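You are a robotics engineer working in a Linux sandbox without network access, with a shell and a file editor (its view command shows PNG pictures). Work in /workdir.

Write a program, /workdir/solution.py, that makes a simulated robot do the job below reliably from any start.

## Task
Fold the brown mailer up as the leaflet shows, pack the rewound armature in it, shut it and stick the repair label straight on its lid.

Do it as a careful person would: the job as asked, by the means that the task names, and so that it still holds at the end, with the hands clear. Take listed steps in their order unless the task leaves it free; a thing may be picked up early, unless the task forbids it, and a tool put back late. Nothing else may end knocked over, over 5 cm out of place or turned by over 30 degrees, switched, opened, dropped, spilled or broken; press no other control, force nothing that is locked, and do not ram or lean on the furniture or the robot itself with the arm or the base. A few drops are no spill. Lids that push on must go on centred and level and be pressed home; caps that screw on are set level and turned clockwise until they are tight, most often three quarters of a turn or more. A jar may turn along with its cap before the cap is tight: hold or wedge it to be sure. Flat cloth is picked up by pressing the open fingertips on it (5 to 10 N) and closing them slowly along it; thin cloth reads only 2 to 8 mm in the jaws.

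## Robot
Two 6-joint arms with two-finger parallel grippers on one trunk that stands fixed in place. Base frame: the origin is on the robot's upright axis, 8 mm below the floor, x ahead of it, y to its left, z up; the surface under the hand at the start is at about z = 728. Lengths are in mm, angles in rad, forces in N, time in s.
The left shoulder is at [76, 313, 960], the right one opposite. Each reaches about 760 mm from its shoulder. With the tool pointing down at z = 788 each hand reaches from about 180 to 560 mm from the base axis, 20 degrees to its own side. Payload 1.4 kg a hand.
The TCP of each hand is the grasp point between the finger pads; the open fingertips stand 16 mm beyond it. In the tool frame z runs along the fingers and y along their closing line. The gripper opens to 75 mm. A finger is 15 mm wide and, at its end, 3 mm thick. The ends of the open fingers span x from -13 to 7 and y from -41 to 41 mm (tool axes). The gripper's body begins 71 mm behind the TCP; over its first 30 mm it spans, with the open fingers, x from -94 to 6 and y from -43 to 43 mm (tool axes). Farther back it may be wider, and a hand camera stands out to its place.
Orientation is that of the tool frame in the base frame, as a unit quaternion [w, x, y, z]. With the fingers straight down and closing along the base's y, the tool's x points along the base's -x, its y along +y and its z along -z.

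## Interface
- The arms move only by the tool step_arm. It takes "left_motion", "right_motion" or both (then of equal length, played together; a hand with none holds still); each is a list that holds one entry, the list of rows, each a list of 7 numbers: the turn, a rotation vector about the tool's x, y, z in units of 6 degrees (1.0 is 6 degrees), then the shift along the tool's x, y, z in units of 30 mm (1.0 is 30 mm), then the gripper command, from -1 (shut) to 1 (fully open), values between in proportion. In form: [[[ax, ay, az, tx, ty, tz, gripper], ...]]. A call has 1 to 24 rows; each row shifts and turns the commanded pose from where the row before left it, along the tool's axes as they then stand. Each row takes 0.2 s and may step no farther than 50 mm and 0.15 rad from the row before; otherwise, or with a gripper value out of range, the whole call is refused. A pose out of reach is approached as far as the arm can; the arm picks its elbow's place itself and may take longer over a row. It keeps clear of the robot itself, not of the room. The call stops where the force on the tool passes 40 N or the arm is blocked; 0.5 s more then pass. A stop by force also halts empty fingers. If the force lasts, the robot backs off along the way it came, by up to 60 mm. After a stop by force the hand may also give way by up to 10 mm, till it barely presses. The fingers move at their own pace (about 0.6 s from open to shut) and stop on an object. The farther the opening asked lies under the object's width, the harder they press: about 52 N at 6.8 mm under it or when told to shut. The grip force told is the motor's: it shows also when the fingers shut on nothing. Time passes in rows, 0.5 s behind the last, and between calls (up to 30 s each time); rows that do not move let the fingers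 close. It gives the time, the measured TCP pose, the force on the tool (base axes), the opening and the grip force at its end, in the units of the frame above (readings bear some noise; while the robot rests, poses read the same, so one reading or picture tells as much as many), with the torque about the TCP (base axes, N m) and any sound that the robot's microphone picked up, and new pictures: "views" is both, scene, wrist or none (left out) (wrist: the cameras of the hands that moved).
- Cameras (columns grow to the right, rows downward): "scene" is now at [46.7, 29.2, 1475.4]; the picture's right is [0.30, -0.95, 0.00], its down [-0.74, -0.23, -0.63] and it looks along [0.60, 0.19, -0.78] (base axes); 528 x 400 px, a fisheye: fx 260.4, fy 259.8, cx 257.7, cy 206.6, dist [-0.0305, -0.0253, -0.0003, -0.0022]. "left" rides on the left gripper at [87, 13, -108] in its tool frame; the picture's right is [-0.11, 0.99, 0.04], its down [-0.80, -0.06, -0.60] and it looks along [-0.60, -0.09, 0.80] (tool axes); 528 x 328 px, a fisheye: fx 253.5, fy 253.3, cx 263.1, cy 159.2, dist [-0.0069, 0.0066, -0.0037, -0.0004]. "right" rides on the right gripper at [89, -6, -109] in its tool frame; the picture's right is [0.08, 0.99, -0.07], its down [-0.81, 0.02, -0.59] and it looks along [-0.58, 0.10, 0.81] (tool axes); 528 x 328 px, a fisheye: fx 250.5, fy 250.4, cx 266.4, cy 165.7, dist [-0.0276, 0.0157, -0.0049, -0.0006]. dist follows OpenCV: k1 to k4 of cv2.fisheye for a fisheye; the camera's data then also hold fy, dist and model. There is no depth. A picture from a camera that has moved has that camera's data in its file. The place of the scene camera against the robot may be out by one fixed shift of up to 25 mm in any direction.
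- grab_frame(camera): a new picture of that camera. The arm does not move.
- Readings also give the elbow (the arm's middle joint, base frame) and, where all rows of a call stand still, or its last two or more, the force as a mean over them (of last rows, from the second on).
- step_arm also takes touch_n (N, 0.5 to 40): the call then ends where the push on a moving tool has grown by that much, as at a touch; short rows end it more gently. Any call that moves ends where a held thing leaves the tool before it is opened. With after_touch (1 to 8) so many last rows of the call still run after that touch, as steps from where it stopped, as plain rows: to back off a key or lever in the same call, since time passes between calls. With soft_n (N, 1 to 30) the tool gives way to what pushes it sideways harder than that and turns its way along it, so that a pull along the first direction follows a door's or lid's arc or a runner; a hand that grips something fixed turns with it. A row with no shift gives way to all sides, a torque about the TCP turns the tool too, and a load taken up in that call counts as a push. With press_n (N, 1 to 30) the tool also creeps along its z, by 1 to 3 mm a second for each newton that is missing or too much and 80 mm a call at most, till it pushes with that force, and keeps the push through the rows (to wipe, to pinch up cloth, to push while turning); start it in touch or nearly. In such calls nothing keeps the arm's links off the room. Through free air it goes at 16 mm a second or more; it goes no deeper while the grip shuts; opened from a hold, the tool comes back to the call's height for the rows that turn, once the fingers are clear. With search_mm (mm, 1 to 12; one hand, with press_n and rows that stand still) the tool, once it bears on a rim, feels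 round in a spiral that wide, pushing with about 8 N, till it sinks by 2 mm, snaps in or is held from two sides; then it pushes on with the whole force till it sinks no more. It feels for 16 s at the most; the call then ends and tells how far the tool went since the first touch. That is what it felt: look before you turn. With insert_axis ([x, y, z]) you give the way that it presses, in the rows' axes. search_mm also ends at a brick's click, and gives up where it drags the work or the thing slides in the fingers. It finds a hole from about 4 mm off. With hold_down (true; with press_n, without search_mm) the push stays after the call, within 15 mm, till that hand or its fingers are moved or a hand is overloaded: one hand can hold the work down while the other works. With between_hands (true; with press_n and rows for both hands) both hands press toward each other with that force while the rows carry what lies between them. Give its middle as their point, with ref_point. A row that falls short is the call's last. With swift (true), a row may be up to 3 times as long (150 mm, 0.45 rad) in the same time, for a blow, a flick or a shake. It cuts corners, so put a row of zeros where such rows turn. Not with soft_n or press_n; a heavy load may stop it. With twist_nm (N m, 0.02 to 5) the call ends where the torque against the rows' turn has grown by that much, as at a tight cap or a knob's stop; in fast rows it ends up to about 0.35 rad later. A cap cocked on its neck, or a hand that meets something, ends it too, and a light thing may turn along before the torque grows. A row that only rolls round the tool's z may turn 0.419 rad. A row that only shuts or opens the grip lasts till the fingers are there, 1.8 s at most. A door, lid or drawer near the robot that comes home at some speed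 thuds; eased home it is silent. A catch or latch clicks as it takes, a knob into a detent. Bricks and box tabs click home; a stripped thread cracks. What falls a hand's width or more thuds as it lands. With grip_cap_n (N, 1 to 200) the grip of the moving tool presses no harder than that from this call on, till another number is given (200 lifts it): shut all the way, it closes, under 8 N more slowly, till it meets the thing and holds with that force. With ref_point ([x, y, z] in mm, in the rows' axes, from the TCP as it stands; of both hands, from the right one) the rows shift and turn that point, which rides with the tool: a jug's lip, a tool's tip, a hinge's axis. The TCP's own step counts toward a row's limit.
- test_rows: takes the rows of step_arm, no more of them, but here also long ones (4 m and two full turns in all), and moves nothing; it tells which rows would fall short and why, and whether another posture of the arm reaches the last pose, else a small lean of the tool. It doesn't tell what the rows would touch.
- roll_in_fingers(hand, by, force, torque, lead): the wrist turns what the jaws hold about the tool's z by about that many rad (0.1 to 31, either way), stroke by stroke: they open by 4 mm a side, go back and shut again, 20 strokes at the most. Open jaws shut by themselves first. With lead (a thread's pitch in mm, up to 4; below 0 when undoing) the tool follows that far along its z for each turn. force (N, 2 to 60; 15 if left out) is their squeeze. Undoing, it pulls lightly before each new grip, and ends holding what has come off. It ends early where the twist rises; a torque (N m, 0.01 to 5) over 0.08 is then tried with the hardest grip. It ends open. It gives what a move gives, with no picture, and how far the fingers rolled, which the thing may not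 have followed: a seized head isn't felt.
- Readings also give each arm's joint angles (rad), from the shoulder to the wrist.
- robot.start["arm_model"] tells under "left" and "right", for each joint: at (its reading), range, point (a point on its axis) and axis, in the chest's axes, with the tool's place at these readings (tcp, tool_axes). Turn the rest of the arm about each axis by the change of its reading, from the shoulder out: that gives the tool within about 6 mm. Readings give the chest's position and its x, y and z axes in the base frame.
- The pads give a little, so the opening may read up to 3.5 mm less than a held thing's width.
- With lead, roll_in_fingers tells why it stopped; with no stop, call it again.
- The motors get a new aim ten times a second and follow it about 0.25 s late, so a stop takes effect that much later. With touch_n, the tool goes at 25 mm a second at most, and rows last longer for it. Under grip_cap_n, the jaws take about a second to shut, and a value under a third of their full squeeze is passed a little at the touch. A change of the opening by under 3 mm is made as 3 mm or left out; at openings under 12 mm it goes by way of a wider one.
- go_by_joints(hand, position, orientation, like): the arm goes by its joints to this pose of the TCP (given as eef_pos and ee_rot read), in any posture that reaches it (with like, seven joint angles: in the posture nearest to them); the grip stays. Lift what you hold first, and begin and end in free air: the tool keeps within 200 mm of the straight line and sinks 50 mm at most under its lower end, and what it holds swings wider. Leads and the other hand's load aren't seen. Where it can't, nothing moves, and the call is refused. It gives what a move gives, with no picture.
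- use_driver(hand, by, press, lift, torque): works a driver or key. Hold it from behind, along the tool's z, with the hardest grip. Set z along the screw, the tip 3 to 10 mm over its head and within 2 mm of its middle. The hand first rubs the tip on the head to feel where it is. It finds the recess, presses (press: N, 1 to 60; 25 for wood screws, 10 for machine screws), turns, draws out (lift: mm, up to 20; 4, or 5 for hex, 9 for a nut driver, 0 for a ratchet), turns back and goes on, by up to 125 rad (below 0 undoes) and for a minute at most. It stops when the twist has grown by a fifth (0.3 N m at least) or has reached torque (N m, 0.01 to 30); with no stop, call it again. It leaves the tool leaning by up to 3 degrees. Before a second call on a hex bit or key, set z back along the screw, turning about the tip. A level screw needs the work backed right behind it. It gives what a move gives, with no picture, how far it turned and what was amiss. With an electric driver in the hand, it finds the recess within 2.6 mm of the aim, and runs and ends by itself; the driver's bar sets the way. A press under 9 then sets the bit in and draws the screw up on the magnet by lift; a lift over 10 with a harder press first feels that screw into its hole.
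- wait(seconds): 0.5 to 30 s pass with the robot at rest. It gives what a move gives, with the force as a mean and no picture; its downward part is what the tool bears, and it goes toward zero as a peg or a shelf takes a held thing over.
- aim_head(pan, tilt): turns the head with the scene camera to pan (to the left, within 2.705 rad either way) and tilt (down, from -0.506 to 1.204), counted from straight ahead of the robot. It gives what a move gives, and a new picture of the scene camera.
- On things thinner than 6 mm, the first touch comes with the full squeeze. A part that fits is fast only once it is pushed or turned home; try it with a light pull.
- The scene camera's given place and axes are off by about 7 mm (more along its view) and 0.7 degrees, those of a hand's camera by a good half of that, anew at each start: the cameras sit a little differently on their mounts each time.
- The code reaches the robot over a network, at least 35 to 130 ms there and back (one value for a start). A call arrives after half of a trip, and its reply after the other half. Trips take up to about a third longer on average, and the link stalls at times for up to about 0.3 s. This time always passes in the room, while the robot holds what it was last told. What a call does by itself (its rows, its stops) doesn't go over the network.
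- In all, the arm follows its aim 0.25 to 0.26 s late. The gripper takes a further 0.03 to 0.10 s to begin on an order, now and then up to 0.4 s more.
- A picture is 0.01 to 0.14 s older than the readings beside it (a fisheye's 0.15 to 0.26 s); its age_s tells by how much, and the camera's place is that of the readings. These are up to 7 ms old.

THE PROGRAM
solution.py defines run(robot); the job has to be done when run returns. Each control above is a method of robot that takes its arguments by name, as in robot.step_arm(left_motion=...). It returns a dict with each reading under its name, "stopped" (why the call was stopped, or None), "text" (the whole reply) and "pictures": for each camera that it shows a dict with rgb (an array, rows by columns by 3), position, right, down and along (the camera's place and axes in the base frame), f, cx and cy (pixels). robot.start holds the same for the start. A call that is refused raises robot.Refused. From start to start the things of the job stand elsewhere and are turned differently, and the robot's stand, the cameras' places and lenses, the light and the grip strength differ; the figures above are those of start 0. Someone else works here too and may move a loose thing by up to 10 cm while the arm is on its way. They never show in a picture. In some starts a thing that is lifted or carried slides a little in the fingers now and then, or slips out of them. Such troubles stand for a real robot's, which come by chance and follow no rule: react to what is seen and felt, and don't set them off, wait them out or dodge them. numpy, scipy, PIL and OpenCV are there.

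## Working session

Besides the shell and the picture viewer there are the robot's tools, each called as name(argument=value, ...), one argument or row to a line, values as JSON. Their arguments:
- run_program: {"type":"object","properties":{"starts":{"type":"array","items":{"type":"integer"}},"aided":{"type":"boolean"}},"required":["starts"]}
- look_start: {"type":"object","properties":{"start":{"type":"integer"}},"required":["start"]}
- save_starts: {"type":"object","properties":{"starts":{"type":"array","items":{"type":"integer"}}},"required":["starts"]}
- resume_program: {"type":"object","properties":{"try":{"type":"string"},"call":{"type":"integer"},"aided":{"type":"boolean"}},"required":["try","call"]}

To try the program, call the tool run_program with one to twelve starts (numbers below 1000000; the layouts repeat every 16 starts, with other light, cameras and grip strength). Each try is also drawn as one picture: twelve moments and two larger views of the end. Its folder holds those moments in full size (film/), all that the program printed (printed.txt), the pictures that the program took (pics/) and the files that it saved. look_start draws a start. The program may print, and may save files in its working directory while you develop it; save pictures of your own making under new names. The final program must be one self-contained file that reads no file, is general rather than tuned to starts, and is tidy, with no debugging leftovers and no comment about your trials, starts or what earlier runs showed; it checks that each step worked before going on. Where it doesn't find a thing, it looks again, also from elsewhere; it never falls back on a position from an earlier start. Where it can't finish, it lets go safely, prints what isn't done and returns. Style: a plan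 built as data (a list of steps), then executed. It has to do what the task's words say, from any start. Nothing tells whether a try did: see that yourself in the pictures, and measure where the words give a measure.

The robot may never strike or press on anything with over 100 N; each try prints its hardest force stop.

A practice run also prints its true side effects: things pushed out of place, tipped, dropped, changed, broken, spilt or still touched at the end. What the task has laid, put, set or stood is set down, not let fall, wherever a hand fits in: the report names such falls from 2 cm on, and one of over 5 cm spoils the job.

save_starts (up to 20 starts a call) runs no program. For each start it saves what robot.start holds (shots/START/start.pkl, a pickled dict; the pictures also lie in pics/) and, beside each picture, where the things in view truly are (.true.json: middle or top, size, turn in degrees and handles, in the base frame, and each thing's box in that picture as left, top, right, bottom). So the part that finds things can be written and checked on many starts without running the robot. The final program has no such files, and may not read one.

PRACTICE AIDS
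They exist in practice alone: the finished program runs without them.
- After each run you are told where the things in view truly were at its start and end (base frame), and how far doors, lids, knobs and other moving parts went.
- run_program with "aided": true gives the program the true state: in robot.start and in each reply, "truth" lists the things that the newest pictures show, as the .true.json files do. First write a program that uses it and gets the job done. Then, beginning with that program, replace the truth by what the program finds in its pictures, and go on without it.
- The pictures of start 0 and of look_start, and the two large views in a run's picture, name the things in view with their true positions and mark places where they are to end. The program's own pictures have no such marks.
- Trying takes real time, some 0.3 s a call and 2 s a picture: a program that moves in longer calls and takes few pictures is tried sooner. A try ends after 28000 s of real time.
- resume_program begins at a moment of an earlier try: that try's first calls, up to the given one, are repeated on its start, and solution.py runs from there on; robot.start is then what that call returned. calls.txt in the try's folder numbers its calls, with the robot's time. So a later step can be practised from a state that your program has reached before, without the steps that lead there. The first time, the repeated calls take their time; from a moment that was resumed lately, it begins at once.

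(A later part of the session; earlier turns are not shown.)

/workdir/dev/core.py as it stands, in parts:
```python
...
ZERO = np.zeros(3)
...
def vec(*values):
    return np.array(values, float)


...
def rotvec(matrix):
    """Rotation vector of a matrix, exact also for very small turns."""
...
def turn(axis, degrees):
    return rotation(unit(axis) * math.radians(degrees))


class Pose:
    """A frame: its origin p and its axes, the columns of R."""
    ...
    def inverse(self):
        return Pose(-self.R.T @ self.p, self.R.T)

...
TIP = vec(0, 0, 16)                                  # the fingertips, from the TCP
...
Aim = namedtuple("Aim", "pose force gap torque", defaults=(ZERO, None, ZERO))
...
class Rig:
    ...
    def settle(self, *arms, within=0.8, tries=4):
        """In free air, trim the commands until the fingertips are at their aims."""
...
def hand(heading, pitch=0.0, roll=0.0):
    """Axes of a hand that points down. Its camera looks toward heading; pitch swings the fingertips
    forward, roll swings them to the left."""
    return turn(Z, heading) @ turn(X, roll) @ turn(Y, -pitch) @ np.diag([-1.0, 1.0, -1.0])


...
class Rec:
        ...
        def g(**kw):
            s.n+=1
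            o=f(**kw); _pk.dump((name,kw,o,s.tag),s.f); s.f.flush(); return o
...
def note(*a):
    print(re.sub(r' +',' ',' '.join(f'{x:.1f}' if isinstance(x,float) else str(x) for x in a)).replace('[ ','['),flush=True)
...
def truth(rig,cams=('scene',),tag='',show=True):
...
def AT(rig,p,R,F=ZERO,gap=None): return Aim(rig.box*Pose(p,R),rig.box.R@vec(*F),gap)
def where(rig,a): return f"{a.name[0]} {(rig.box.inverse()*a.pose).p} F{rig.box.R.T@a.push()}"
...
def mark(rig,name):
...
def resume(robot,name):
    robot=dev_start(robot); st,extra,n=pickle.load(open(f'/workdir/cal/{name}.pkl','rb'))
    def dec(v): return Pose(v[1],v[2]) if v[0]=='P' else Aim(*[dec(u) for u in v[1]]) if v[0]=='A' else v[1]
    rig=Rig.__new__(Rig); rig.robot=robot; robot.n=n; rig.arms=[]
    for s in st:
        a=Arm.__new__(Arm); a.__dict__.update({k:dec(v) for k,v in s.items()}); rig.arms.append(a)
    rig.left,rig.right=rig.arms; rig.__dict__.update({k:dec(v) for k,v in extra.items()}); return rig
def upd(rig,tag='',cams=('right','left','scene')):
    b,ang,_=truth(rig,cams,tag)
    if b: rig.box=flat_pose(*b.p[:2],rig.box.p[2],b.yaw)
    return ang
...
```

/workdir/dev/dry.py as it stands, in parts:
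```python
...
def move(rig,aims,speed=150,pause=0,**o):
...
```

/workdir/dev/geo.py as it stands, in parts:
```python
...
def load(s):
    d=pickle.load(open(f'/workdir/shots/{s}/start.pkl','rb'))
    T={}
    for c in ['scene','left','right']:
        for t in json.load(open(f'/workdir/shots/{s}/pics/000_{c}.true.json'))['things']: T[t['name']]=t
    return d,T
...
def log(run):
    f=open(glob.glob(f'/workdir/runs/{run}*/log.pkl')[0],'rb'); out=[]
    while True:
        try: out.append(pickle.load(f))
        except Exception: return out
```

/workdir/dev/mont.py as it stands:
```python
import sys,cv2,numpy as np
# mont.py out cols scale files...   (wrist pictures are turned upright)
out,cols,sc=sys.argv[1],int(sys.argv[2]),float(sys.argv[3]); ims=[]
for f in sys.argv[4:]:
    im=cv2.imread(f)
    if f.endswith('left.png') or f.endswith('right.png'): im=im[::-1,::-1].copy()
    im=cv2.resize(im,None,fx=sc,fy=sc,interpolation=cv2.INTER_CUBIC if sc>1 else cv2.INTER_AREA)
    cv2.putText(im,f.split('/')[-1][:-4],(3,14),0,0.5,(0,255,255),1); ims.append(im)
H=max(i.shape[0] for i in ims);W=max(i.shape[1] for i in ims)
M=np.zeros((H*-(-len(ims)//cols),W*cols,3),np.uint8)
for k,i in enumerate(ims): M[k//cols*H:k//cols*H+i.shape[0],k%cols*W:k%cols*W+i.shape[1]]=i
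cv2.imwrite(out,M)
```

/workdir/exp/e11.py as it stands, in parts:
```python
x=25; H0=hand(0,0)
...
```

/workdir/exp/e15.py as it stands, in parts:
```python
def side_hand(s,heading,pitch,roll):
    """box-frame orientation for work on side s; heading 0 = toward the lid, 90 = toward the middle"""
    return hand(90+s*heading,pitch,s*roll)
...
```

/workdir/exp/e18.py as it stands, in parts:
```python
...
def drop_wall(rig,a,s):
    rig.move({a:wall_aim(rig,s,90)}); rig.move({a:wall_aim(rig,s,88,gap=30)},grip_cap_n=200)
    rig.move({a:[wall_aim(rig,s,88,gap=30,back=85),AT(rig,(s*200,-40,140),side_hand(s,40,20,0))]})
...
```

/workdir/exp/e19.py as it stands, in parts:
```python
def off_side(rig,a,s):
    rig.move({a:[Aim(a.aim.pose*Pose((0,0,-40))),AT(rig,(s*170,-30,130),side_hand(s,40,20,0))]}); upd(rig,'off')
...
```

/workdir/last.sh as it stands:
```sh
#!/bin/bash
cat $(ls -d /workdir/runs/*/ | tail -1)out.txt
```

resume_program(
  try="048_start7",
  call=271,
  aided=true,
)

```text
start 7: the program ran to its end; ended at 290 s after 21 calls; force stops 0; side effects: post box front is still touched; post box left side is still touched; post box left inner is still touched; picture: runs/050_start7/film.png
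truly, at the start (base frame, mm): brown mailer middle [335.0, 4.0, 724.0], turned -75.0 degrees; rewound armature middle [213.0, 337.0, 741.0], turned 52.0 degrees; brown mailer inside top [339.0, 5.0, 726.0], turned -75.0 degrees; repair label middle [413.0, -435.0, 798.0], turned -54.0 degrees; brown mailer left back ear middle [378.0, 134.0, 724.0], turned to 0.0 degrees (shut 90.0, open 0.0); brown mailer left outer wall middle [302.0, 128.0, 724.0], turned to -0.0 degrees (shut 90.0, open 0.0); brown mailer left wall top middle [294.0, 160.0, 724.0], turned to -0.0 degrees (shut 90.0, open 0.0); brown mailer left lid wing middle [453.0, 147.0, 724.0], turned to 0.0 degrees (shut 90.0, open 0.0); brown mailer left inner wall middle [286.0, 191.0, 724.0], turned to -0.0 degrees (shut 90.0, open 0.0); brown mailer back wall middle [408.0, 24.0, 724.0], turned to -0.0 degrees (shut 90.0, open 0.0); brown mailer right inner wall middle [383.0, -182.0, 724.0], turned to -0.0 degrees (shut 90.0, open 0.0); brown mailer left front ear middle [234.0, 97.0, 724.0], turned to -0.0 degrees (shut 90.0, open 0.0); brown mailer right wall top middle [375.0, -151.0, 724.0], turned to -0.0 degrees (shut 90.0, open 0.0); brown mailer lid middle [480.0, 42.0, 724.0], turned to -0.0 degrees (shut 90.0, open 0.0); brown mailer right outer wall middle [367.0, -119.0, 724.0], turned to -0.0 degrees (shut 90.0, open 0.0); brown mailer right front ear middle [292.0, -126.0, 724.0], turned to -0.0 degrees (shut 90.0, open 0.0)
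truly, at the end (base frame, mm): brown mailer middle [393.0, 10.0, 724.0], turned -84.0 degrees; rewound armature middle [213.0, 337.0, 741.0], turned 52.0 degrees; brown mailer left inner wall middle [383.0, 101.0, 757.0], turned to 110.4 degrees (shut 90.0, open 0.0); brown mailer left outer wall middle [382.0, 107.0, 754.0], turned to 90.4 degrees (shut 90.0, open 0.0); brown mailer left front ear middle [357.0, 101.0, 752.0], turned to 89.9 degrees (shut 90.0, open 0.0); brown mailer left wall top middle [382.0, 104.0, 785.0], turned to 69.6 degrees (shut 90.0, open 0.0); brown mailer front wall middle [347.0, 5.0, 754.0], turned to 91.2 degrees (shut 90.0, open 0.0); brown mailer left back ear middle [418.0, 108.0, 757.0], turned to 90.0 degrees (shut 90.0, open 0.0); brown mailer right inner wall middle [403.0, -81.0, 756.0], turned to 102.8 degrees (shut 90.0, open 0.0); brown mailer right wall top middle [403.0, -85.0, 784.0], turned to 76.3 degrees (shut 90.0, open 0.0); brown mailer right outer wall middle [403.0, -88.0, 754.0], turned to 89.7 degrees (shut 90.0, open 0.0); brown mailer right back ear middle [439.0, -81.0, 757.0], turned to 89.3 degrees (shut 90.0, open 0.0); brown mailer back wall middle [448.0, 16.0, 753.0], turned to 71.8 degrees (shut 90.0, open 0.0); brown mailer left lid wing middle [459.0, 126.0, 823.0], turned to 0.9 degrees (shut 90.0, open 0.0); brown mailer lid middle [471.0, 18.0, 823.0], turned to 0.3 degrees (shut 90.0, open 0.0); brown mailer right lid wing middle [483.0, -89.0, 823.0], turned to 0.5 degrees (shut 90.0, open 0.0)
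truly, parts that move: brown mailer left back ear turns from 90 (shut) to 0 (open) degrees: 0 at the start, 0 to 90 on the way, 90 at the end; brown mailer left outer wall turns from 90 (shut) to 0 (open) degrees: -0 at the start, -0 to 90.4 on the way, 90.4 at the end; brown mailer left wall top turns from 90 (shut) to 0 (open) degrees: -0 at the start, -0 to 90 on the way, 69.6 at the end; brown mailer left lid wing turns from 90 (shut) to 0 (open) degrees: 0 at the start, 0 to 0.9 on the way, 0.9 at the end; brown mailer left inner wall turns from 90 (shut) to 0 (open) degrees: -0 at the start, -0.1 to 111.4 on the way, 110.4 at the end; brown mailer back wall turns from 90 (shut) to 0 (open) degrees: -0 at the start, -0 to 72.4 on the way, 71.8 at the end; brown mailer right inner wall turns from 90 (shut) to 0 (open) degrees: -0 at the start, -0 to 102.9 on the way, 102.8 at the end; brown mailer left front ear turns from 90 (shut) to 0 (open) degrees: -0 at the start, -0 to 97 on the way, 89.9 at the end
```

```bash
cd /workdir && ./last.sh
```

```text
l [-93.4 -3. 17.8] F[-0.5 0.2 -0.7] 11.0 ['3.2']
#275 B=71 F=91 Lbe=89 Lfe=89 Li=111 Lo=90 Lt=68 Rbe=89 Ri=102 Ro=89 Rt=76 box=(393, 10, 724, -84, 0)
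l [-94.4 -3.1 17.2] F[0.2 1.5 -9.2] 8.7 ['33.8']
l [-94.6 -3.3 16.9] F[0.2 1.4 -11. ] 8.7 ['33.7']
#280 
l [-93.1 -5.2 18.8] F[-0.5 -0.9 3.5] 12.9 ['0.8']
#284 Li=106 Lt=70
l [-94.7 -5.1 18.1] F[-0.4 -1. 3.9] 9.1 ['21.9']
#288 Li=110
l [-95.6 -5.6 16.4] F[0.4 1.9 -14. ] 9.1 ['21.5']
#292 
```

```bash
cd /workdir && python3 - <<'E'
import sys; sys.path.insert(0,'dev')
import geo
for r in ('049','050'):
  L=geo.log(r)
  for i,(n,k,o,t) in enumerate(L):
    if n=='step_arm':
        h='left' if 'left_motion' in k else 'right'
        print(i,h[0],o['time_s'],k.get('grip_cap_n'),[round((x[6]+1)*37.5) for x in k[h+'_motion'][0]][-4:],o[h+'_grip_width'],o[h+'_grasp_force'],o[h+'_eef_pos'][2],o['stopped'],[(x,o[x]) for x in o if 'sound' in x or 'hear' in x])
E
```

```text
1 l 301.3 None [0, 0, 0, 0] 0.0 39.3 808.4 None []
2 l 302.1 None [0] 0.0 38.9 808.6 None []
3 l 302.8 None [0] 0.0 38.9 809.3 None []
4 l 303.6 None [0] 0.0 39.4 808.9 None []
5 l 304.4 None [0] 0.0 39.0 808.7 None []
6 l 305.4 None [0, 0] 0.0 39.5 802.7 None []
10 l 307.1 None [0, 0, 0, 0] 0.0 38.8 801.4 None []
14 l 308.4 None [0, 0, 0] 0.0 39.3 799.7 None []
18 l 311.8 None [30, 30, 30, 30] 30.0 0.0 771.7 None []
19 l 312.6 None [30] 30.0 0.0 772.3 None []
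20 l 313.4 None [30] 30.0 0.1 772.2 None []
21 l 314.2 None [30] 30.0 0.1 772.1 None []
22 l 315.2 None [30] 30.0 0.0 771.7 None []
23 l 318.3 6 [0, 0, 0] 9.1 8.0 771.7 None []
27 l 319.5 None [0, 0] 9.1 9.1 769.6 None []
31 l 320.5 200 [30] 30.4 0.2 766.0 None []
32 l 321.5 None [30, 30] 30.4 0.1 797.6 None []
33 l 323.7 None [30, 30, 30, 30] 30.4 0.1 866.3 None []
37 r 325.9 None [10, 5, 0, 0] 0.0 39.1 808.1 None []
38 r 326.7 None [0] 0.0 39.4 807.8 None []
39 r 327.4 None [0] 0.0 39.6 807.1 None []
40 r 328.2 None [0] 0.0 39.1 807.0 None []
41 r 329.0 None [0] 0.0 39.3 805.6 None []
42 r 330.0 None [0, 0] 0.0 39.2 799.5 None [('heard', 'click')]
46 r 331.6 None [0, 0, 0, 0] 0.0 39.6 798.4 None []
50 r 332.9 None [0, 0, 0] 0.0 39.3 797.3 None []
54 r 336.2 None [30, 30, 30, 30] 29.6 0.2 771.7 None []
55 r 336.9 None [30] 29.6 0.1 771.9 None []
56 r 339.5 6 [0, 0, 0] 9.1 20.0 769.5 None []
60 r 340.7 None [0, 0] 9.1 19.7 769.1 None []
64 r 341.7 200 [30] 30.0 0.1 755.8 None []
65 r 342.7 None [30, 30] 30.0 0.0 795.4 None []
66 r 344.9 None [30, 30, 30, 30] 30.0 0.1 863.1 None []
1 l 283.1 20 [19, 10, 0, 0] 11.0 3.2 753.3 None []
5 l 284.3 None [0, 0] 8.7 33.8 752.7 None []
6 l 285.3 200 [8, 8] 8.7 33.7 752.4 None []
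10 l 286.9 None [10, 12, 14] 12.9 0.8 754.3 None []
14 l 288.8 6 [0, 0, 0] 9.1 21.9 753.6 None []
18 l 290.2 None [0, 0, 0] 9.1 21.5 752.0 None []
```

```bash
cd /workdir && cat > exp/e20.py <<'E'
def gf(rig,a): return re.findall(a.name+r'_grasp_force: (\S+)',rig.heard)[-1:]
def run(robot):
    rig=resume(robot,'x8b'); L,R=rig.arms; a,s=L,-1
    H=side_hand(s,0,25,-2)
    W=lambda z,gap,x=95,F=ZERO:AT(rig,(s*x,-5,z),H,F,gap)
    rig.move({a:W(22,0)},60,grip_cap_n=20,pause=2); note(where(rig,a),a.gap,gf(rig,a)); upd(rig)
    rig.move({a:[W(20,0,96,(s*6,0,0)),W(20,16,98,(s*6,0,0))]},100,grip_cap_n=200); note(where(rig,a),a.gap,gf(rig,a)); upd(rig)
    rig.move({a:W(8,16,98,(s*6,0,-7))},30); note(where(rig,a),a.gap,gf(rig,a)); upd(rig)
    rig.move({a:[W(10,16,96),W(12,26),W(40,30)]},80); note(where(rig,a),a.gap,gf(rig,a)); upd(rig)
    off_side(rig,L,-1); drop_wall(rig,R,1); upd(rig,'free')
    a,s=R,1; H=side_hand(s,0,15,0)
    rig.move({a:[AT(rig,(s*92,0,100),H,gap=0),AT(rig,(s*92,0,72),H)]}); rig.settle(a)
    rig.move({a:[AT(rig,(s*92,0,62),H,(0,0,-14)),AT(rig,(s*92,0,64),H)]},50); off_side(rig,a,s); mark(rig,'x9')
E
./build.sh exp/e2.py exp/e9.py exp/e11.py exp/e15.py exp/e16.py exp/e18.py exp/e19.py exp/e20.py; python3 dev/dry.py
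```

```text
(no output)
```

resume_program(
  try="048_start7",
  call=271,
  aided=true,
)

```text
start 7: the program ran to its end; ended at 307 s after 36 calls; force stops 0; side effects: none; picture: runs/051_start7/film.png
truly, at the start (base frame, mm): brown mailer middle [335.0, 4.0, 724.0], turned -75.0 degrees; rewound armature middle [213.0, 337.0, 741.0], turned 52.0 degrees; brown mailer inside top [339.0, 5.0, 726.0], turned -75.0 degrees; repair label middle [413.0, -435.0, 798.0], turned -54.0 degrees; brown mailer left back ear middle [378.0, 134.0, 724.0], turned to 0.0 degrees (shut 90.0, open 0.0); brown mailer left outer wall middle [302.0, 128.0, 724.0], turned to -0.0 degrees (shut 90.0, open 0.0); brown mailer left wall top middle [294.0, 160.0, 724.0], turned to -0.0 degrees (shut 90.0, open 0.0); brown mailer left lid wing middle [453.0, 147.0, 724.0], turned to 0.0 degrees (shut 90.0, open 0.0); brown mailer left inner wall middle [286.0, 191.0, 724.0], turned to -0.0 degrees (shut 90.0, open 0.0); brown mailer back wall middle [408.0, 24.0, 724.0], turned to -0.0 degrees (shut 90.0, open 0.0); brown mailer right inner wall middle [383.0, -182.0, 724.0], turned to -0.0 degrees (shut 90.0, open 0.0); brown mailer left front ear middle [234.0, 97.0, 724.0], turned to -0.0 degrees (shut 90.0, open 0.0); brown mailer right wall top middle [375.0, -151.0, 724.0], turned to -0.0 degrees (shut 90.0, open 0.0); brown mailer lid middle [480.0, 42.0, 724.0], turned to -0.0 degrees (shut 90.0, open 0.0); brown mailer right outer wall middle [367.0, -119.0, 724.0], turned to -0.0 degrees (shut 90.0, open 0.0); brown mailer right front ear middle [292.0, -126.0, 724.0], turned to -0.0 degrees (shut 90.0, open 0.0)
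truly, at the end (base frame, mm): brown mailer middle [392.0, 13.0, 724.0], turned -83.0 degrees; rewound armature middle [213.0, 337.0, 741.0], turned 52.0 degrees; brown mailer inside top [396.0, 14.0, 726.0], turned -83.0 degrees; repair label middle [413.0, -435.0, 798.0], turned -54.0 degrees; brown mailer left wall top middle [381.0, 108.0, 784.0], turned to 79.0 degrees (shut 90.0, open 0.0); brown mailer right wall top middle [403.0, -81.0, 784.0], turned to 89.7 degrees (shut 90.0, open 0.0); brown mailer left lid wing middle [457.0, 130.0, 823.0], turned to 0.9 degrees (shut 90.0, open 0.0); brown mailer right lid wing middle [483.0, -85.0, 823.0], turned to 0.5 degrees (shut 90.0, open 0.0); brown mailer left outer wall middle [380.0, 111.0, 754.0], turned to 89.6 degrees (shut 90.0, open 0.0); brown mailer right outer wall middle [403.0, -84.0, 754.0], turned to 90.0 degrees (shut 90.0, open 0.0); brown mailer left inner wall middle [381.0, 104.0, 756.0], turned to 100.2 degrees (shut 90.0, open 0.0); brown mailer right inner wall middle [403.0, -77.0, 755.0], turned to 89.6 degrees (shut 90.0, open 0.0); brown mailer left back ear middle [417.0, 112.0, 757.0], turned to 89.3 degrees (shut 90.0, open 0.0); brown mailer right back ear middle [439.0, -77.0, 757.0], turned to 89.5 degrees (shut 90.0, open 0.0); brown mailer front wall middle [346.0, 8.0, 754.0], turned to 90.7 degrees (shut 90.0, open 0.0); brown mailer lid middle [470.0, 23.0, 823.0], turned to 0.2 degrees (shut 90.0, open 0.0)
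truly, parts that move: brown mailer left back ear turns from 90 (shut) to 0 (open) degrees: 0 at the start, 0 to 90 on the way, 89.3 at the end; brown mailer left outer wall turns from 90 (shut) to 0 (open) degrees: -0 at the start, -0 to 90.4 on the way, 89.6 at the end; brown mailer left wall top turns from 90 (shut) to 0 (open) degrees: -0 at the start, -0 to 90 on the way, 79 at the end; brown mailer left lid wing turns from 90 (shut) to 0 (open) degrees: 0 at the start, 0 to 0.9 on the way, 0.9 at the end; brown mailer left inner wall turns from 90 (shut) to 0 (open) degrees: -0 at the start, -0 to 111.3 on the way, 100.2 at the end; brown mailer back wall turns from 90 (shut) to 0 (open) degrees: -0 at the start, -0 to 71.9 on the way, 71.9 at the end; brown mailer right inner wall turns from 90 (shut) to 0 (open) degrees: -0 at the start, -0 to 102.8 on the way, 89.6 at the end; brown mailer left front ear turns from 90 (shut) to 0 (open) degrees: -0 at the start, -0 to 96 on the way, 89.4 at the end
```

```bash
cd /workdir && ./last.sh
```

```text
l [-94.3 -3.1 21.4] F[-0.5 -0.3 0.5] 9.1 ['14.4']
#275 B=71 F=91 Lbe=90 Lfe=89 Li=111 Lo=90 Lt=68 Rbe=89 Ri=102 Ro=89 Rt=76 box=(393, 10, 725, -84, 0)
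l [-105.2 -3.5 19.6] F[-4.6 0.1 -0.8] 16.3 ['2.6']
#279 Li=105 Lt=74 box=(392, 13, 725, -83, 0)
l [-103.6 -6.1 3.8] F[-5.8 -0.2 -6.1] 16.3 ['2.6']
#283 Li=101 Lt=79
l [-96.4 -4.3 39.6] F[0.1 -0.3 1.9] 31.2 ['0.0']
#287 
#291 off 
#297 free 
#307 off Ri=89 Rt=89 heard: clicktime_s: 306.8
MARK x9 307
```

```bash
cd /workdir
cp exp/e20.py exp/e20_latch.py
cat > exp/e21.py <<'E'
def seat(rig,a,s):
    H=side_hand(s,0,15,0)
    rig.move({a:[AT(rig,(s*92,0,100),H,gap=0),AT(rig,(s*92,0,72),H)]}); rig.settle(a,within=1.5)
    rig.move({a:[AT(rig,(s*92,0,62),H,(0,0,-14)),AT(rig,(s*92,0,64),H)]},50); off_side(rig,a,s)
def run(robot):
    rig=resume(robot,'x9'); L,R=rig.arms
    seat(rig,L,-1)
    c=vec(213,337,741); H=hand(52); z=rig.box.p[2]
    rig.move({L:[Aim(Pose((300,300,900),hand(20)),gap=75),Aim(Pose(c+130*Z,H))],R:[Aim(Pose((340,-300,900),hand(-10)),gap=75),Aim(Pose((400,-420,860),hand(-54)))]}); T=truth(rig,('left','right'))[2]
    note(T['rewound armature'],T['repair label'],T['label feeder'])
    rig.move({L:Aim(Pose(c+60*Z,hand(90))),R:Aim(Pose((370,-376,830),hand(-54,35)))}); truth(rig,('left','right'))
    rig.move({R:Aim(Pose((370,-376,900),hand(-30,0)))})
    mark(rig,'x10')
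E
./build.sh exp/e2.py exp/e9.py exp/e11.py exp/e15.py exp/e16.py exp/e18.py exp/e19.py exp/e21.py; python3 dev/dry.py; python3 - <<'E'
import sys; sys.path.insert(0,'dev')
import geo
for s in range(16):
    d,T=geo.load(s); g=lambda n:(T[n].get('centre'),T[n].get('yaw'),T[n].get('size')) if n in T else None
    print(s,g('rewound armature'),g('repair label'),g('label feeder'))
E
```

```text
0 ([510.0, 301.0, 746.0], -170.0, [155.0, 36.0, 36.0]) ([393.0, -305.0, 803.0], -73.0, [70.0, 66.0, 0.0]) ([441.0, -290.0, 765.0], -73.0, [120.0, 118.0, 75.0])
1 ([551.0, 355.0, 742.0], 0.0, [155.0, 36.0, 36.0]) ([325.0, -393.0, 800.0], -102.0, [70.0, 66.0, 0.0]) ([374.0, -403.0, 762.0], -102.0, [120.0, 118.0, 75.0])
2 ([595.0, 276.0, 743.0], 64.0, [155.0, 36.0, 36.0]) ([546.0, -177.0, 801.0], -86.0, [70.0, 66.0, 0.0]) None
3 ([446.0, 264.0, 746.0], 77.0, [155.0, 36.0, 36.0]) ([336.0, -315.0, 803.0], -94.0, [70.0, 66.0, 0.0]) ([386.0, -318.0, 765.0], -94.0, [120.0, 118.0, 75.0])
4 ([352.0, 258.0, 732.0], 174.0, [155.0, 36.0, 36.0]) ([428.0, -301.0, 789.0], -109.0, [70.0, 66.0, 0.0]) ([475.0, -317.0, 751.0], -109.0, [120.0, 118.0, 75.0])
5 ([335.0, 195.0, 740.0], 60.0, [155.0, 36.0, 36.0]) ([468.0, -492.0, 797.0], -56.0, [70.0, 66.0, 0.0]) None
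6 ([578.0, 438.0, 730.0], -109.0, [155.0, 36.0, 36.0]) ([635.0, -89.0, 787.0], -108.0, [70.0, 66.0, 0.0]) None
7 ([213.0, 337.0, 741.0], 52.0, [155.0, 36.0, 36.0]) ([413.0, -435.0, 798.0], -54.0, [70.0, 66.0, 0.0]) None
8 ([318.0, 256.0, 745.0], -40.0, [155.0, 36.0, 36.0]) ([262.0, -366.0, 802.0], -106.0, [70.0, 66.0, 0.0]) ([310.0, -379.0, 764.0], -106.0, [120.0, 118.0, 75.0])
9 ([445.0, 472.0, 734.0], -124.0, [155.0, 36.0, 36.0]) ([492.0, -316.0, 791.0], -62.0, [70.0, 66.0, 0.0]) ([536.0, -292.0, 753.0], -62.0, [120.0, 118.0, 75.0])
10 ([394.0, 345.0, 748.0], 145.0, [155.0, 36.0, 36.0]) ([414.0, -255.0, 805.0], -122.0, [70.0, 66.0, 0.0]) ([457.0, -281.0, 767.0], -122.0, [120.0, 118.0, 75.0])
11 ([351.0, 507.0, 740.0], -169.0, [155.0, 36.0, 36.0]) ([581.0, -209.0, 798.0], -53.0, [70.0, 66.0, 0.0]) ([621.0, -179.0, 760.0], -53.0, [120.0, 118.0, 75.0])
12 ([487.0, 368.0, 742.0], -130.0, [155.0, 36.0, 36.0]) ([509.0, -291.0, 799.0], -107.0, [70.0, 66.0, 0.0]) ([556.0, -306.0, 761.0], -107.0, [120.0, 118.0, 75.0])
13 ([639.0, 310.0, 734.0], -92.0, [155.0, 36.0, 36.0]) ([467.0, -336.0, 792.0], -75.0, [70.0, 66.0, 0.0]) ([515.0, -323.0, 754.0], -75.0, [120.0, 118.0, 75.0])
14 ([402.0, 292.0, 740.0], -100.0, [155.0, 36.0, 36.0]) ([488.0, -410.0, 797.0], -98.0, [70.0, 66.0, 0.0]) ([537.0, -417.0, 759.0], -98.0, [120.0, 118.0, 75.0])
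15 ([536.0, 441.0, 728.0], 164.0, [155.0, 36.0, 36.0]) ([502.0, -206.0, 786.0], -64.0, [70.0, 66.0, 0.0]) ([547.0, -184.0, 748.0], -64.0, [120.0, 118.0, 75.0])Traceback (most recent call last):
  File "/workdir/dev/dry.py", line 34, in <module>
    if __name__=='__main__': S._run(Fake())
                             ~~~~~~^^^^^^^^
  File "/workdir/solution.py", line 815, in run
    note(T['rewound armature'],T['repair label'],T['label feeder'])
         ~^^^^^^^^^^^^^^^^^^^^
KeyError: 'rewound armature'
```

```bash
cd /workdir && sed -i 's/Pose((400,-420,860),hand(-54))/Pose((413,-435,860),hand(36))/; s/Pose((370,-376,830),hand(-54,35))/Pose((364,-470,830),hand(36,35))/; s/Pose((370,-376,900),hand(-30,0))/Pose((370,-376,900),hand(0,0))/' exp/e21.py && sed -i "s/note(T\['rewound armature'\],T\['repair label'\],T\['label feeder'\])/note([T.get(k) for k in ('rewound armature','repair label','label feeder')])/" exp/e21.py && ./build.sh exp/e2.py exp/e9.py exp/e11.py exp/e15.py exp/e16.py exp/e18.py exp/e19.py exp/e21.py; python3 dev/dry.py
```

```text
run 816 left 1/1 (0, ['plate 10']) 
```

resume_program(
  try="051_start7",
  call=307,
  aided=true,
)

```text
start 7: the program ran to its end; ended at 321 s after 12 calls; force stops 0; side effects: none; picture: runs/052_start7/film.png
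truly, at the start (base frame, mm): brown mailer middle [335.0, 4.0, 724.0], turned -75.0 degrees; rewound armature middle [213.0, 337.0, 741.0], turned 52.0 degrees; brown mailer inside top [339.0, 5.0, 726.0], turned -75.0 degrees; repair label middle [413.0, -435.0, 798.0], turned -54.0 degrees; brown mailer left back ear middle [378.0, 134.0, 724.0], turned to 0.0 degrees (shut 90.0, open 0.0); brown mailer left outer wall middle [302.0, 128.0, 724.0], turned to -0.0 degrees (shut 90.0, open 0.0); brown mailer left wall top middle [294.0, 160.0, 724.0], turned to -0.0 degrees (shut 90.0, open 0.0); brown mailer left lid wing middle [453.0, 147.0, 724.0], turned to 0.0 degrees (shut 90.0, open 0.0); brown mailer left inner wall middle [286.0, 191.0, 724.0], turned to -0.0 degrees (shut 90.0, open 0.0); brown mailer back wall middle [408.0, 24.0, 724.0], turned to -0.0 degrees (shut 90.0, open 0.0); brown mailer right inner wall middle [383.0, -182.0, 724.0], turned to -0.0 degrees (shut 90.0, open 0.0); brown mailer left front ear middle [234.0, 97.0, 724.0], turned to -0.0 degrees (shut 90.0, open 0.0); brown mailer right wall top middle [375.0, -151.0, 724.0], turned to -0.0 degrees (shut 90.0, open 0.0); brown mailer lid middle [480.0, 42.0, 724.0], turned to -0.0 degrees (shut 90.0, open 0.0); brown mailer right outer wall middle [367.0, -119.0, 724.0], turned to -0.0 degrees (shut 90.0, open 0.0); brown mailer right front ear middle [292.0, -126.0, 724.0], turned to -0.0 degrees (shut 90.0, open 0.0)
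truly, at the end (base frame, mm): brown mailer middle [392.0, 13.0, 724.0], turned -83.0 degrees; rewound armature middle [213.0, 337.0, 741.0], turned 52.0 degrees; brown mailer inside top [396.0, 13.0, 726.0], turned -83.0 degrees; repair label middle [413.0, -435.0, 798.0], turned -54.0 degrees; label feeder middle [454.0, -406.0, 760.0], turned -54.0 degrees; brown mailer left wall top middle [381.0, 107.0, 784.0], turned to 86.4 degrees (shut 90.0, open 0.0); brown mailer left outer wall middle [380.0, 111.0, 754.0], turned to 89.5 degrees (shut 90.0, open 0.0); brown mailer left inner wall middle [381.0, 104.0, 755.0], turned to 92.9 degrees (shut 90.0, open 0.0); brown mailer left back ear middle [417.0, 112.0, 757.0], turned to 89.2 degrees (shut 90.0, open 0.0); brown mailer left lid wing middle [457.0, 130.0, 823.0], turned to 0.9 degrees (shut 90.0, open 0.0); brown mailer front wall middle [346.0, 7.0, 754.0], turned to 90.6 degrees (shut 90.0, open 0.0); brown mailer back wall middle [447.0, 19.0, 753.0], turned to 71.9 degrees (shut 90.0, open 0.0); brown mailer right wall top middle [403.0, -82.0, 784.0], turned to 89.7 degrees (shut 90.0, open 0.0); brown mailer right outer wall middle [404.0, -85.0, 754.0], turned to 89.5 degrees (shut 90.0, open 0.0); brown mailer lid middle [470.0, 22.0, 823.0], turned to 0.2 degrees (shut 90.0, open 0.0); brown mailer right inner wall middle [403.0, -78.0, 755.0], turned to 89.6 degrees (shut 90.0, open 0.0)
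truly, parts that move: brown mailer left back ear turns from 90 (shut) to 0 (open) degrees: 0 at the start, 0 to 90 on the way, 89.2 at the end; brown mailer left outer wall turns from 90 (shut) to 0 (open) degrees: -0 at the start, -0 to 90.4 on the way, 89.5 at the end; brown mailer left wall top turns from 90 (shut) to 0 (open) degrees: -0 at the start, -0 to 90 on the way, 86.4 at the end; brown mailer left lid wing turns from 90 (shut) to 0 (open) degrees: 0 at the start, 0 to 0.9 on the way, 0.9 at the end; brown mailer left inner wall turns from 90 (shut) to 0 (open) degrees: -0 at the start, -0 to 111.3 on the way, 92.9 at the end; brown mailer back wall turns from 90 (shut) to 0 (open) degrees: -0 at the start, -0 to 71.9 on the way, 71.9 at the end; brown mailer right inner wall turns from 90 (shut) to 0 (open) degrees: -0 at the start, -0 to 102.8 on the way, 89.6 at the end; brown mailer left front ear turns from 90 (shut) to 0 (open) degrees: -0 at the start, -0 to 96 on the way, 89.5 at the end
```

```bash
cd /workdir && ./last.sh; cd runs/052*/pics; python3 /workdir/dev/mont.py /workdir/tmp/m.png 2 1.5 $(ls *.png | tail -4)
```

```text
#315 off F=90 Lbe=89 Lfe=89 Li=92 Lo=89 Lt=86 Rbe=89 Ri=89 Ro=89 Rt=89 box=(392, 13, 724, -83, 0) heard: clicktime_s: 315.3
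#318 
[{'name': 'rewound armature', 'centre': [213.0, 337.0, 741.0], 'size': [155.0, 36.0, 36.0], 'yaw': 52.0, 'tilt': 0, 'foot_top_z': [723.0, 759.0]}, {'name': 'repair label', 'centre': [413.0, -435.0, 798.0], 'size': [70.0, 66.0, 0.0], 'yaw': -54.0, 'tilt': 0, 'foot_top_z': [798.0, 799.0]}, {'name': 'label feeder', 'centre': [454.0, -406.0, 760.0], 'size': [120.0, 118.0, 75.0], 'yaw': -54.0, 'tilt': 0, 'foot_top_z': [723.0, 798.0]}]
STOPPED None ["left hand out of reach, approached as far as the arm can: row 6 (row 6: the arm would meet the robot's body; short by 11.0 mm and 0.105 rad)"]
CRASH Trouble('an arm was stopped on its way') [('run', 816), ('move', 280)]
```

View /workdir/tmp/m.png

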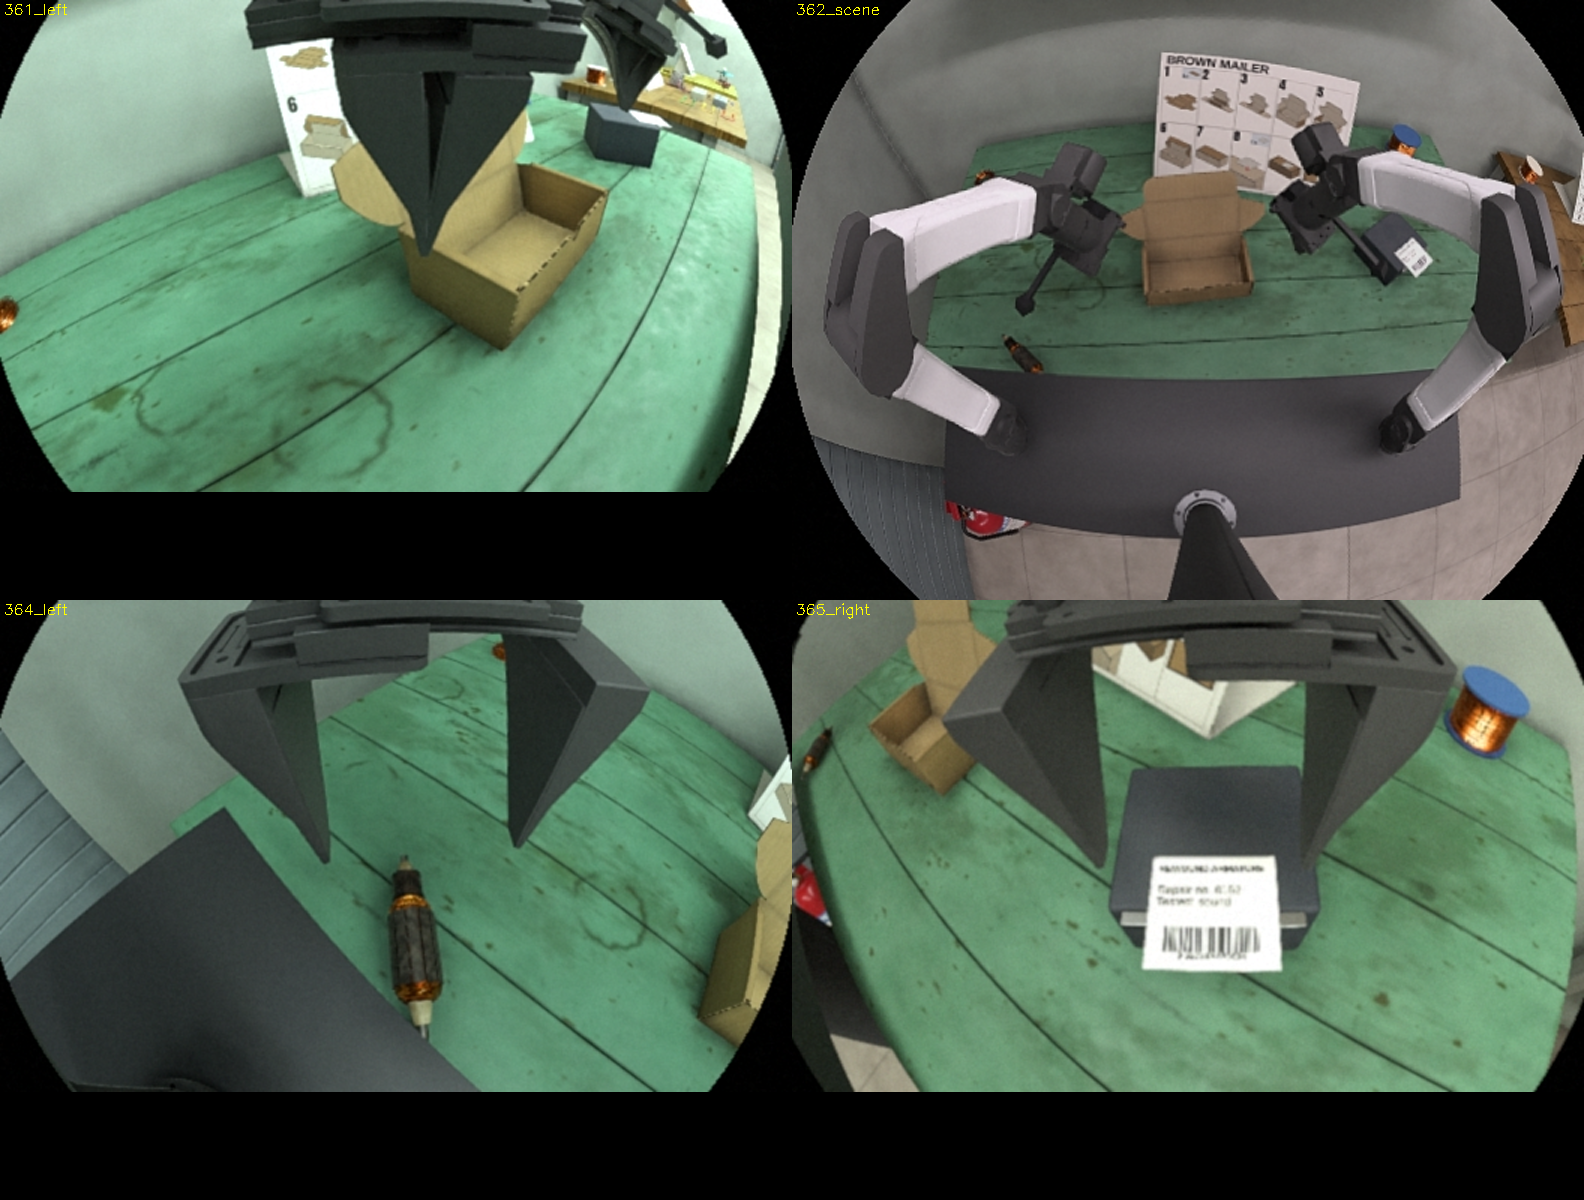

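```bash
cd /workdir && cat > exp/e22.py <<'E'
def probe(rig,a,poses):
    rows=[]; cur=a.command
    for P in poses:
        st=Pose(TIP)*(cur.inverse()*P)*Pose(-TIP); cur=P
        rows.append([float(v) for v in (*(rotvec(st.R)/math.radians(6)),*(st.p/30),1.0)])
    return rig.robot.test_rows(**{a.name+'_motion':[rows]})
def run(robot):
    rig=resume(robot,'x9'); L,R=rig.arms
    seat(rig,L,-1)
    rig.move({L:[Aim(Pose((340,300,860),hand(0)),gap=75)],R:[Aim(Pose((340,-300,900),hand(-10)),gap=75)]}); mark(rig,'x10')
    D=[]
    for h in (0,45,90,-45,-90):
        for lean in (0,20):
            out=[]
            for z in (720,740,760,790,820,850):
                H=turn(Y,lean)@hand(h)
                r=probe(rig,L,[Pose((340,330,z),H),Pose((150,330,z),H)]); t=r['text']
                if not D: note(t)
                D.append((h,lean,z,t)); m=re.findall(r'row (\d): ([^;]*); short by ([\d.]+)',t)
                out.append(' '.join(f"{k}{'B' if 'body' in w else 'r'}{150+float(d):.0f}" for k,w,d in m) or 'ok')
            note(h,lean,out)
E
./build.sh exp/e2.py exp/e9.py exp/e11.py exp/e15.py exp/e16.py exp/e18.py exp/e19.py exp/e21.py exp/e22.py
```

```text
(no output)
```

resume_program(
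  try="051_start7",
  call=307,
  aided=true,
)

```text
start 7: the program ran to its end; ended at 322 s after 69 calls; force stops 0; side effects: none; picture: runs/053_start7/film.png
truly, at the start (base frame, mm): brown mailer middle [335.0, 4.0, 724.0], turned -75.0 degrees; rewound armature middle [213.0, 337.0, 741.0], turned 52.0 degrees; brown mailer inside top [339.0, 5.0, 726.0], turned -75.0 degrees; repair label middle [413.0, -435.0, 798.0], turned -54.0 degrees; brown mailer left back ear middle [378.0, 134.0, 724.0], turned to 0.0 degrees (shut 90.0, open 0.0); brown mailer left outer wall middle [302.0, 128.0, 724.0], turned to -0.0 degrees (shut 90.0, open 0.0); brown mailer left wall top middle [294.0, 160.0, 724.0], turned to -0.0 degrees (shut 90.0, open 0.0); brown mailer left lid wing middle [453.0, 147.0, 724.0], turned to 0.0 degrees (shut 90.0, open 0.0); brown mailer left inner wall middle [286.0, 191.0, 724.0], turned to -0.0 degrees (shut 90.0, open 0.0); brown mailer back wall middle [408.0, 24.0, 724.0], turned to -0.0 degrees (shut 90.0, open 0.0); brown mailer right inner wall middle [383.0, -182.0, 724.0], turned to -0.0 degrees (shut 90.0, open 0.0); brown mailer left front ear middle [234.0, 97.0, 724.0], turned to -0.0 degrees (shut 90.0, open 0.0); brown mailer right wall top middle [375.0, -151.0, 724.0], turned to -0.0 degrees (shut 90.0, open 0.0); brown mailer lid middle [480.0, 42.0, 724.0], turned to -0.0 degrees (shut 90.0, open 0.0); brown mailer right outer wall middle [367.0, -119.0, 724.0], turned to -0.0 degrees (shut 90.0, open 0.0); brown mailer right front ear middle [292.0, -126.0, 724.0], turned to -0.0 degrees (shut 90.0, open 0.0)
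truly, at the end (base frame, mm): brown mailer middle [392.0, 13.0, 724.0], turned -83.0 degrees; rewound armature middle [213.0, 337.0, 741.0], turned 52.0 degrees; brown mailer inside top [396.0, 13.0, 726.0], turned -83.0 degrees; repair label middle [413.0, -435.0, 798.0], turned -54.0 degrees; brown mailer left lid wing middle [457.0, 130.0, 823.0], turned to 0.9 degrees (shut 90.0, open 0.0); brown mailer left wall top middle [381.0, 108.0, 784.0], turned to 86.3 degrees (shut 90.0, open 0.0); label feeder middle [454.0, -406.0, 760.0], turned -54.0 degrees; brown mailer left outer wall middle [381.0, 111.0, 754.0], turned to 89.5 degrees (shut 90.0, open 0.0); brown mailer left inner wall middle [381.0, 104.0, 755.0], turned to 92.9 degrees (shut 90.0, open 0.0); brown mailer left back ear middle [417.0, 112.0, 757.0], turned to 89.2 degrees (shut 90.0, open 0.0); brown mailer right wall top middle [403.0, -82.0, 784.0], turned to 89.7 degrees (shut 90.0, open 0.0); brown mailer right lid wing middle [483.0, -85.0, 823.0], turned to 0.5 degrees (shut 90.0, open 0.0); brown mailer right outer wall middle [404.0, -85.0, 754.0], turned to 89.5 degrees (shut 90.0, open 0.0); brown mailer right inner wall middle [403.0, -78.0, 755.0], turned to 89.6 degrees (shut 90.0, open 0.0); brown mailer right back ear middle [439.0, -77.0, 757.0], turned to 89.2 degrees (shut 90.0, open 0.0); brown mailer lid middle [470.0, 22.0, 823.0], turned to 0.2 degrees (shut 90.0, open 0.0)
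truly, parts that move: brown mailer left back ear turns from 90 (shut) to 0 (open) degrees: 0 at the start, 0 to 89.9 on the way, 89.2 at the end; brown mailer left outer wall turns from 90 (shut) to 0 (open) degrees: -0 at the start, -0 to 90.3 on the way, 89.5 at the end; brown mailer left wall top turns from 90 (shut) to 0 (open) degrees: -0 at the start, -0 to 86.4 on the way, 86.3 at the end; brown mailer left lid wing turns from 90 (shut) to 0 (open) degrees: 0 at the start, 0 to 0.9 on the way, 0.9 at the end; brown mailer left inner wall turns from 90 (shut) to 0 (open) degrees: -0 at the start, -0 to 100.2 on the way, 92.9 at the end; brown mailer back wall turns from 90 (shut) to 0 (open) degrees: -0 at the start, -0 to 71.9 on the way, 71.9 at the end; brown mailer right inner wall turns from 90 (shut) to 0 (open) degrees: -0 at the start, -0 to 89.6 on the way, 89.6 at the end; brown mailer left front ear turns from 90 (shut) to 0 (open) degrees: -0 at the start, -0 to -0 on the way, -0 at the end
```

```bash
cd /workdir && ./last.sh
```

```text
#315 off F=90 Lbe=89 Li=92 Lo=89 Lt=86 Rbe=89 Ri=89 Ro=89 Rt=89 box=(392, 13, 724, -83, 0) heard: clicktime_s: 315.3
MARK x10 316
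left hand would fall short: row 2 (row 2: the arm would meet the robot's body; short by 116.0 mm and 0.0 rad; no clear posture reaches the last pose from here; it does with the tool turned by [0.0, 0.524, 0.0] rad about the base axes)
0 0 ['2B266', '2B205', '2B200', '2B209', '2B218', '2B215']
0 20 ['ok', 'ok', '2B159', '2B170', '2B174', '2B171']
45 0 ['2B247', '2B212', '2B212', '2B212', '2B203', '2B197']
45 20 ['2B187', '2B187', '2B190', '2B196', '2B196', '2B188']
90 0 ['2B227', '2B227', '2B227', '2B224', '2B212', '2B205']
90 20 ['2B200', '2B200', '2B200', '2B202', '2B202', '2B153']
-45 0 ['2B235', '2B214', '2B214', '2B212', '2B203', '2B197']
-45 20 ['2B187', '2B187', '2B190', '2B196', '2B196', '2B188']
-90 0 ['2B227', '2B227', '2B227', '2B224', '2B212', '2B205']
-90 20 ['2B200', '2B200', '2B200', '2B202', '2B202', '2B161']
```

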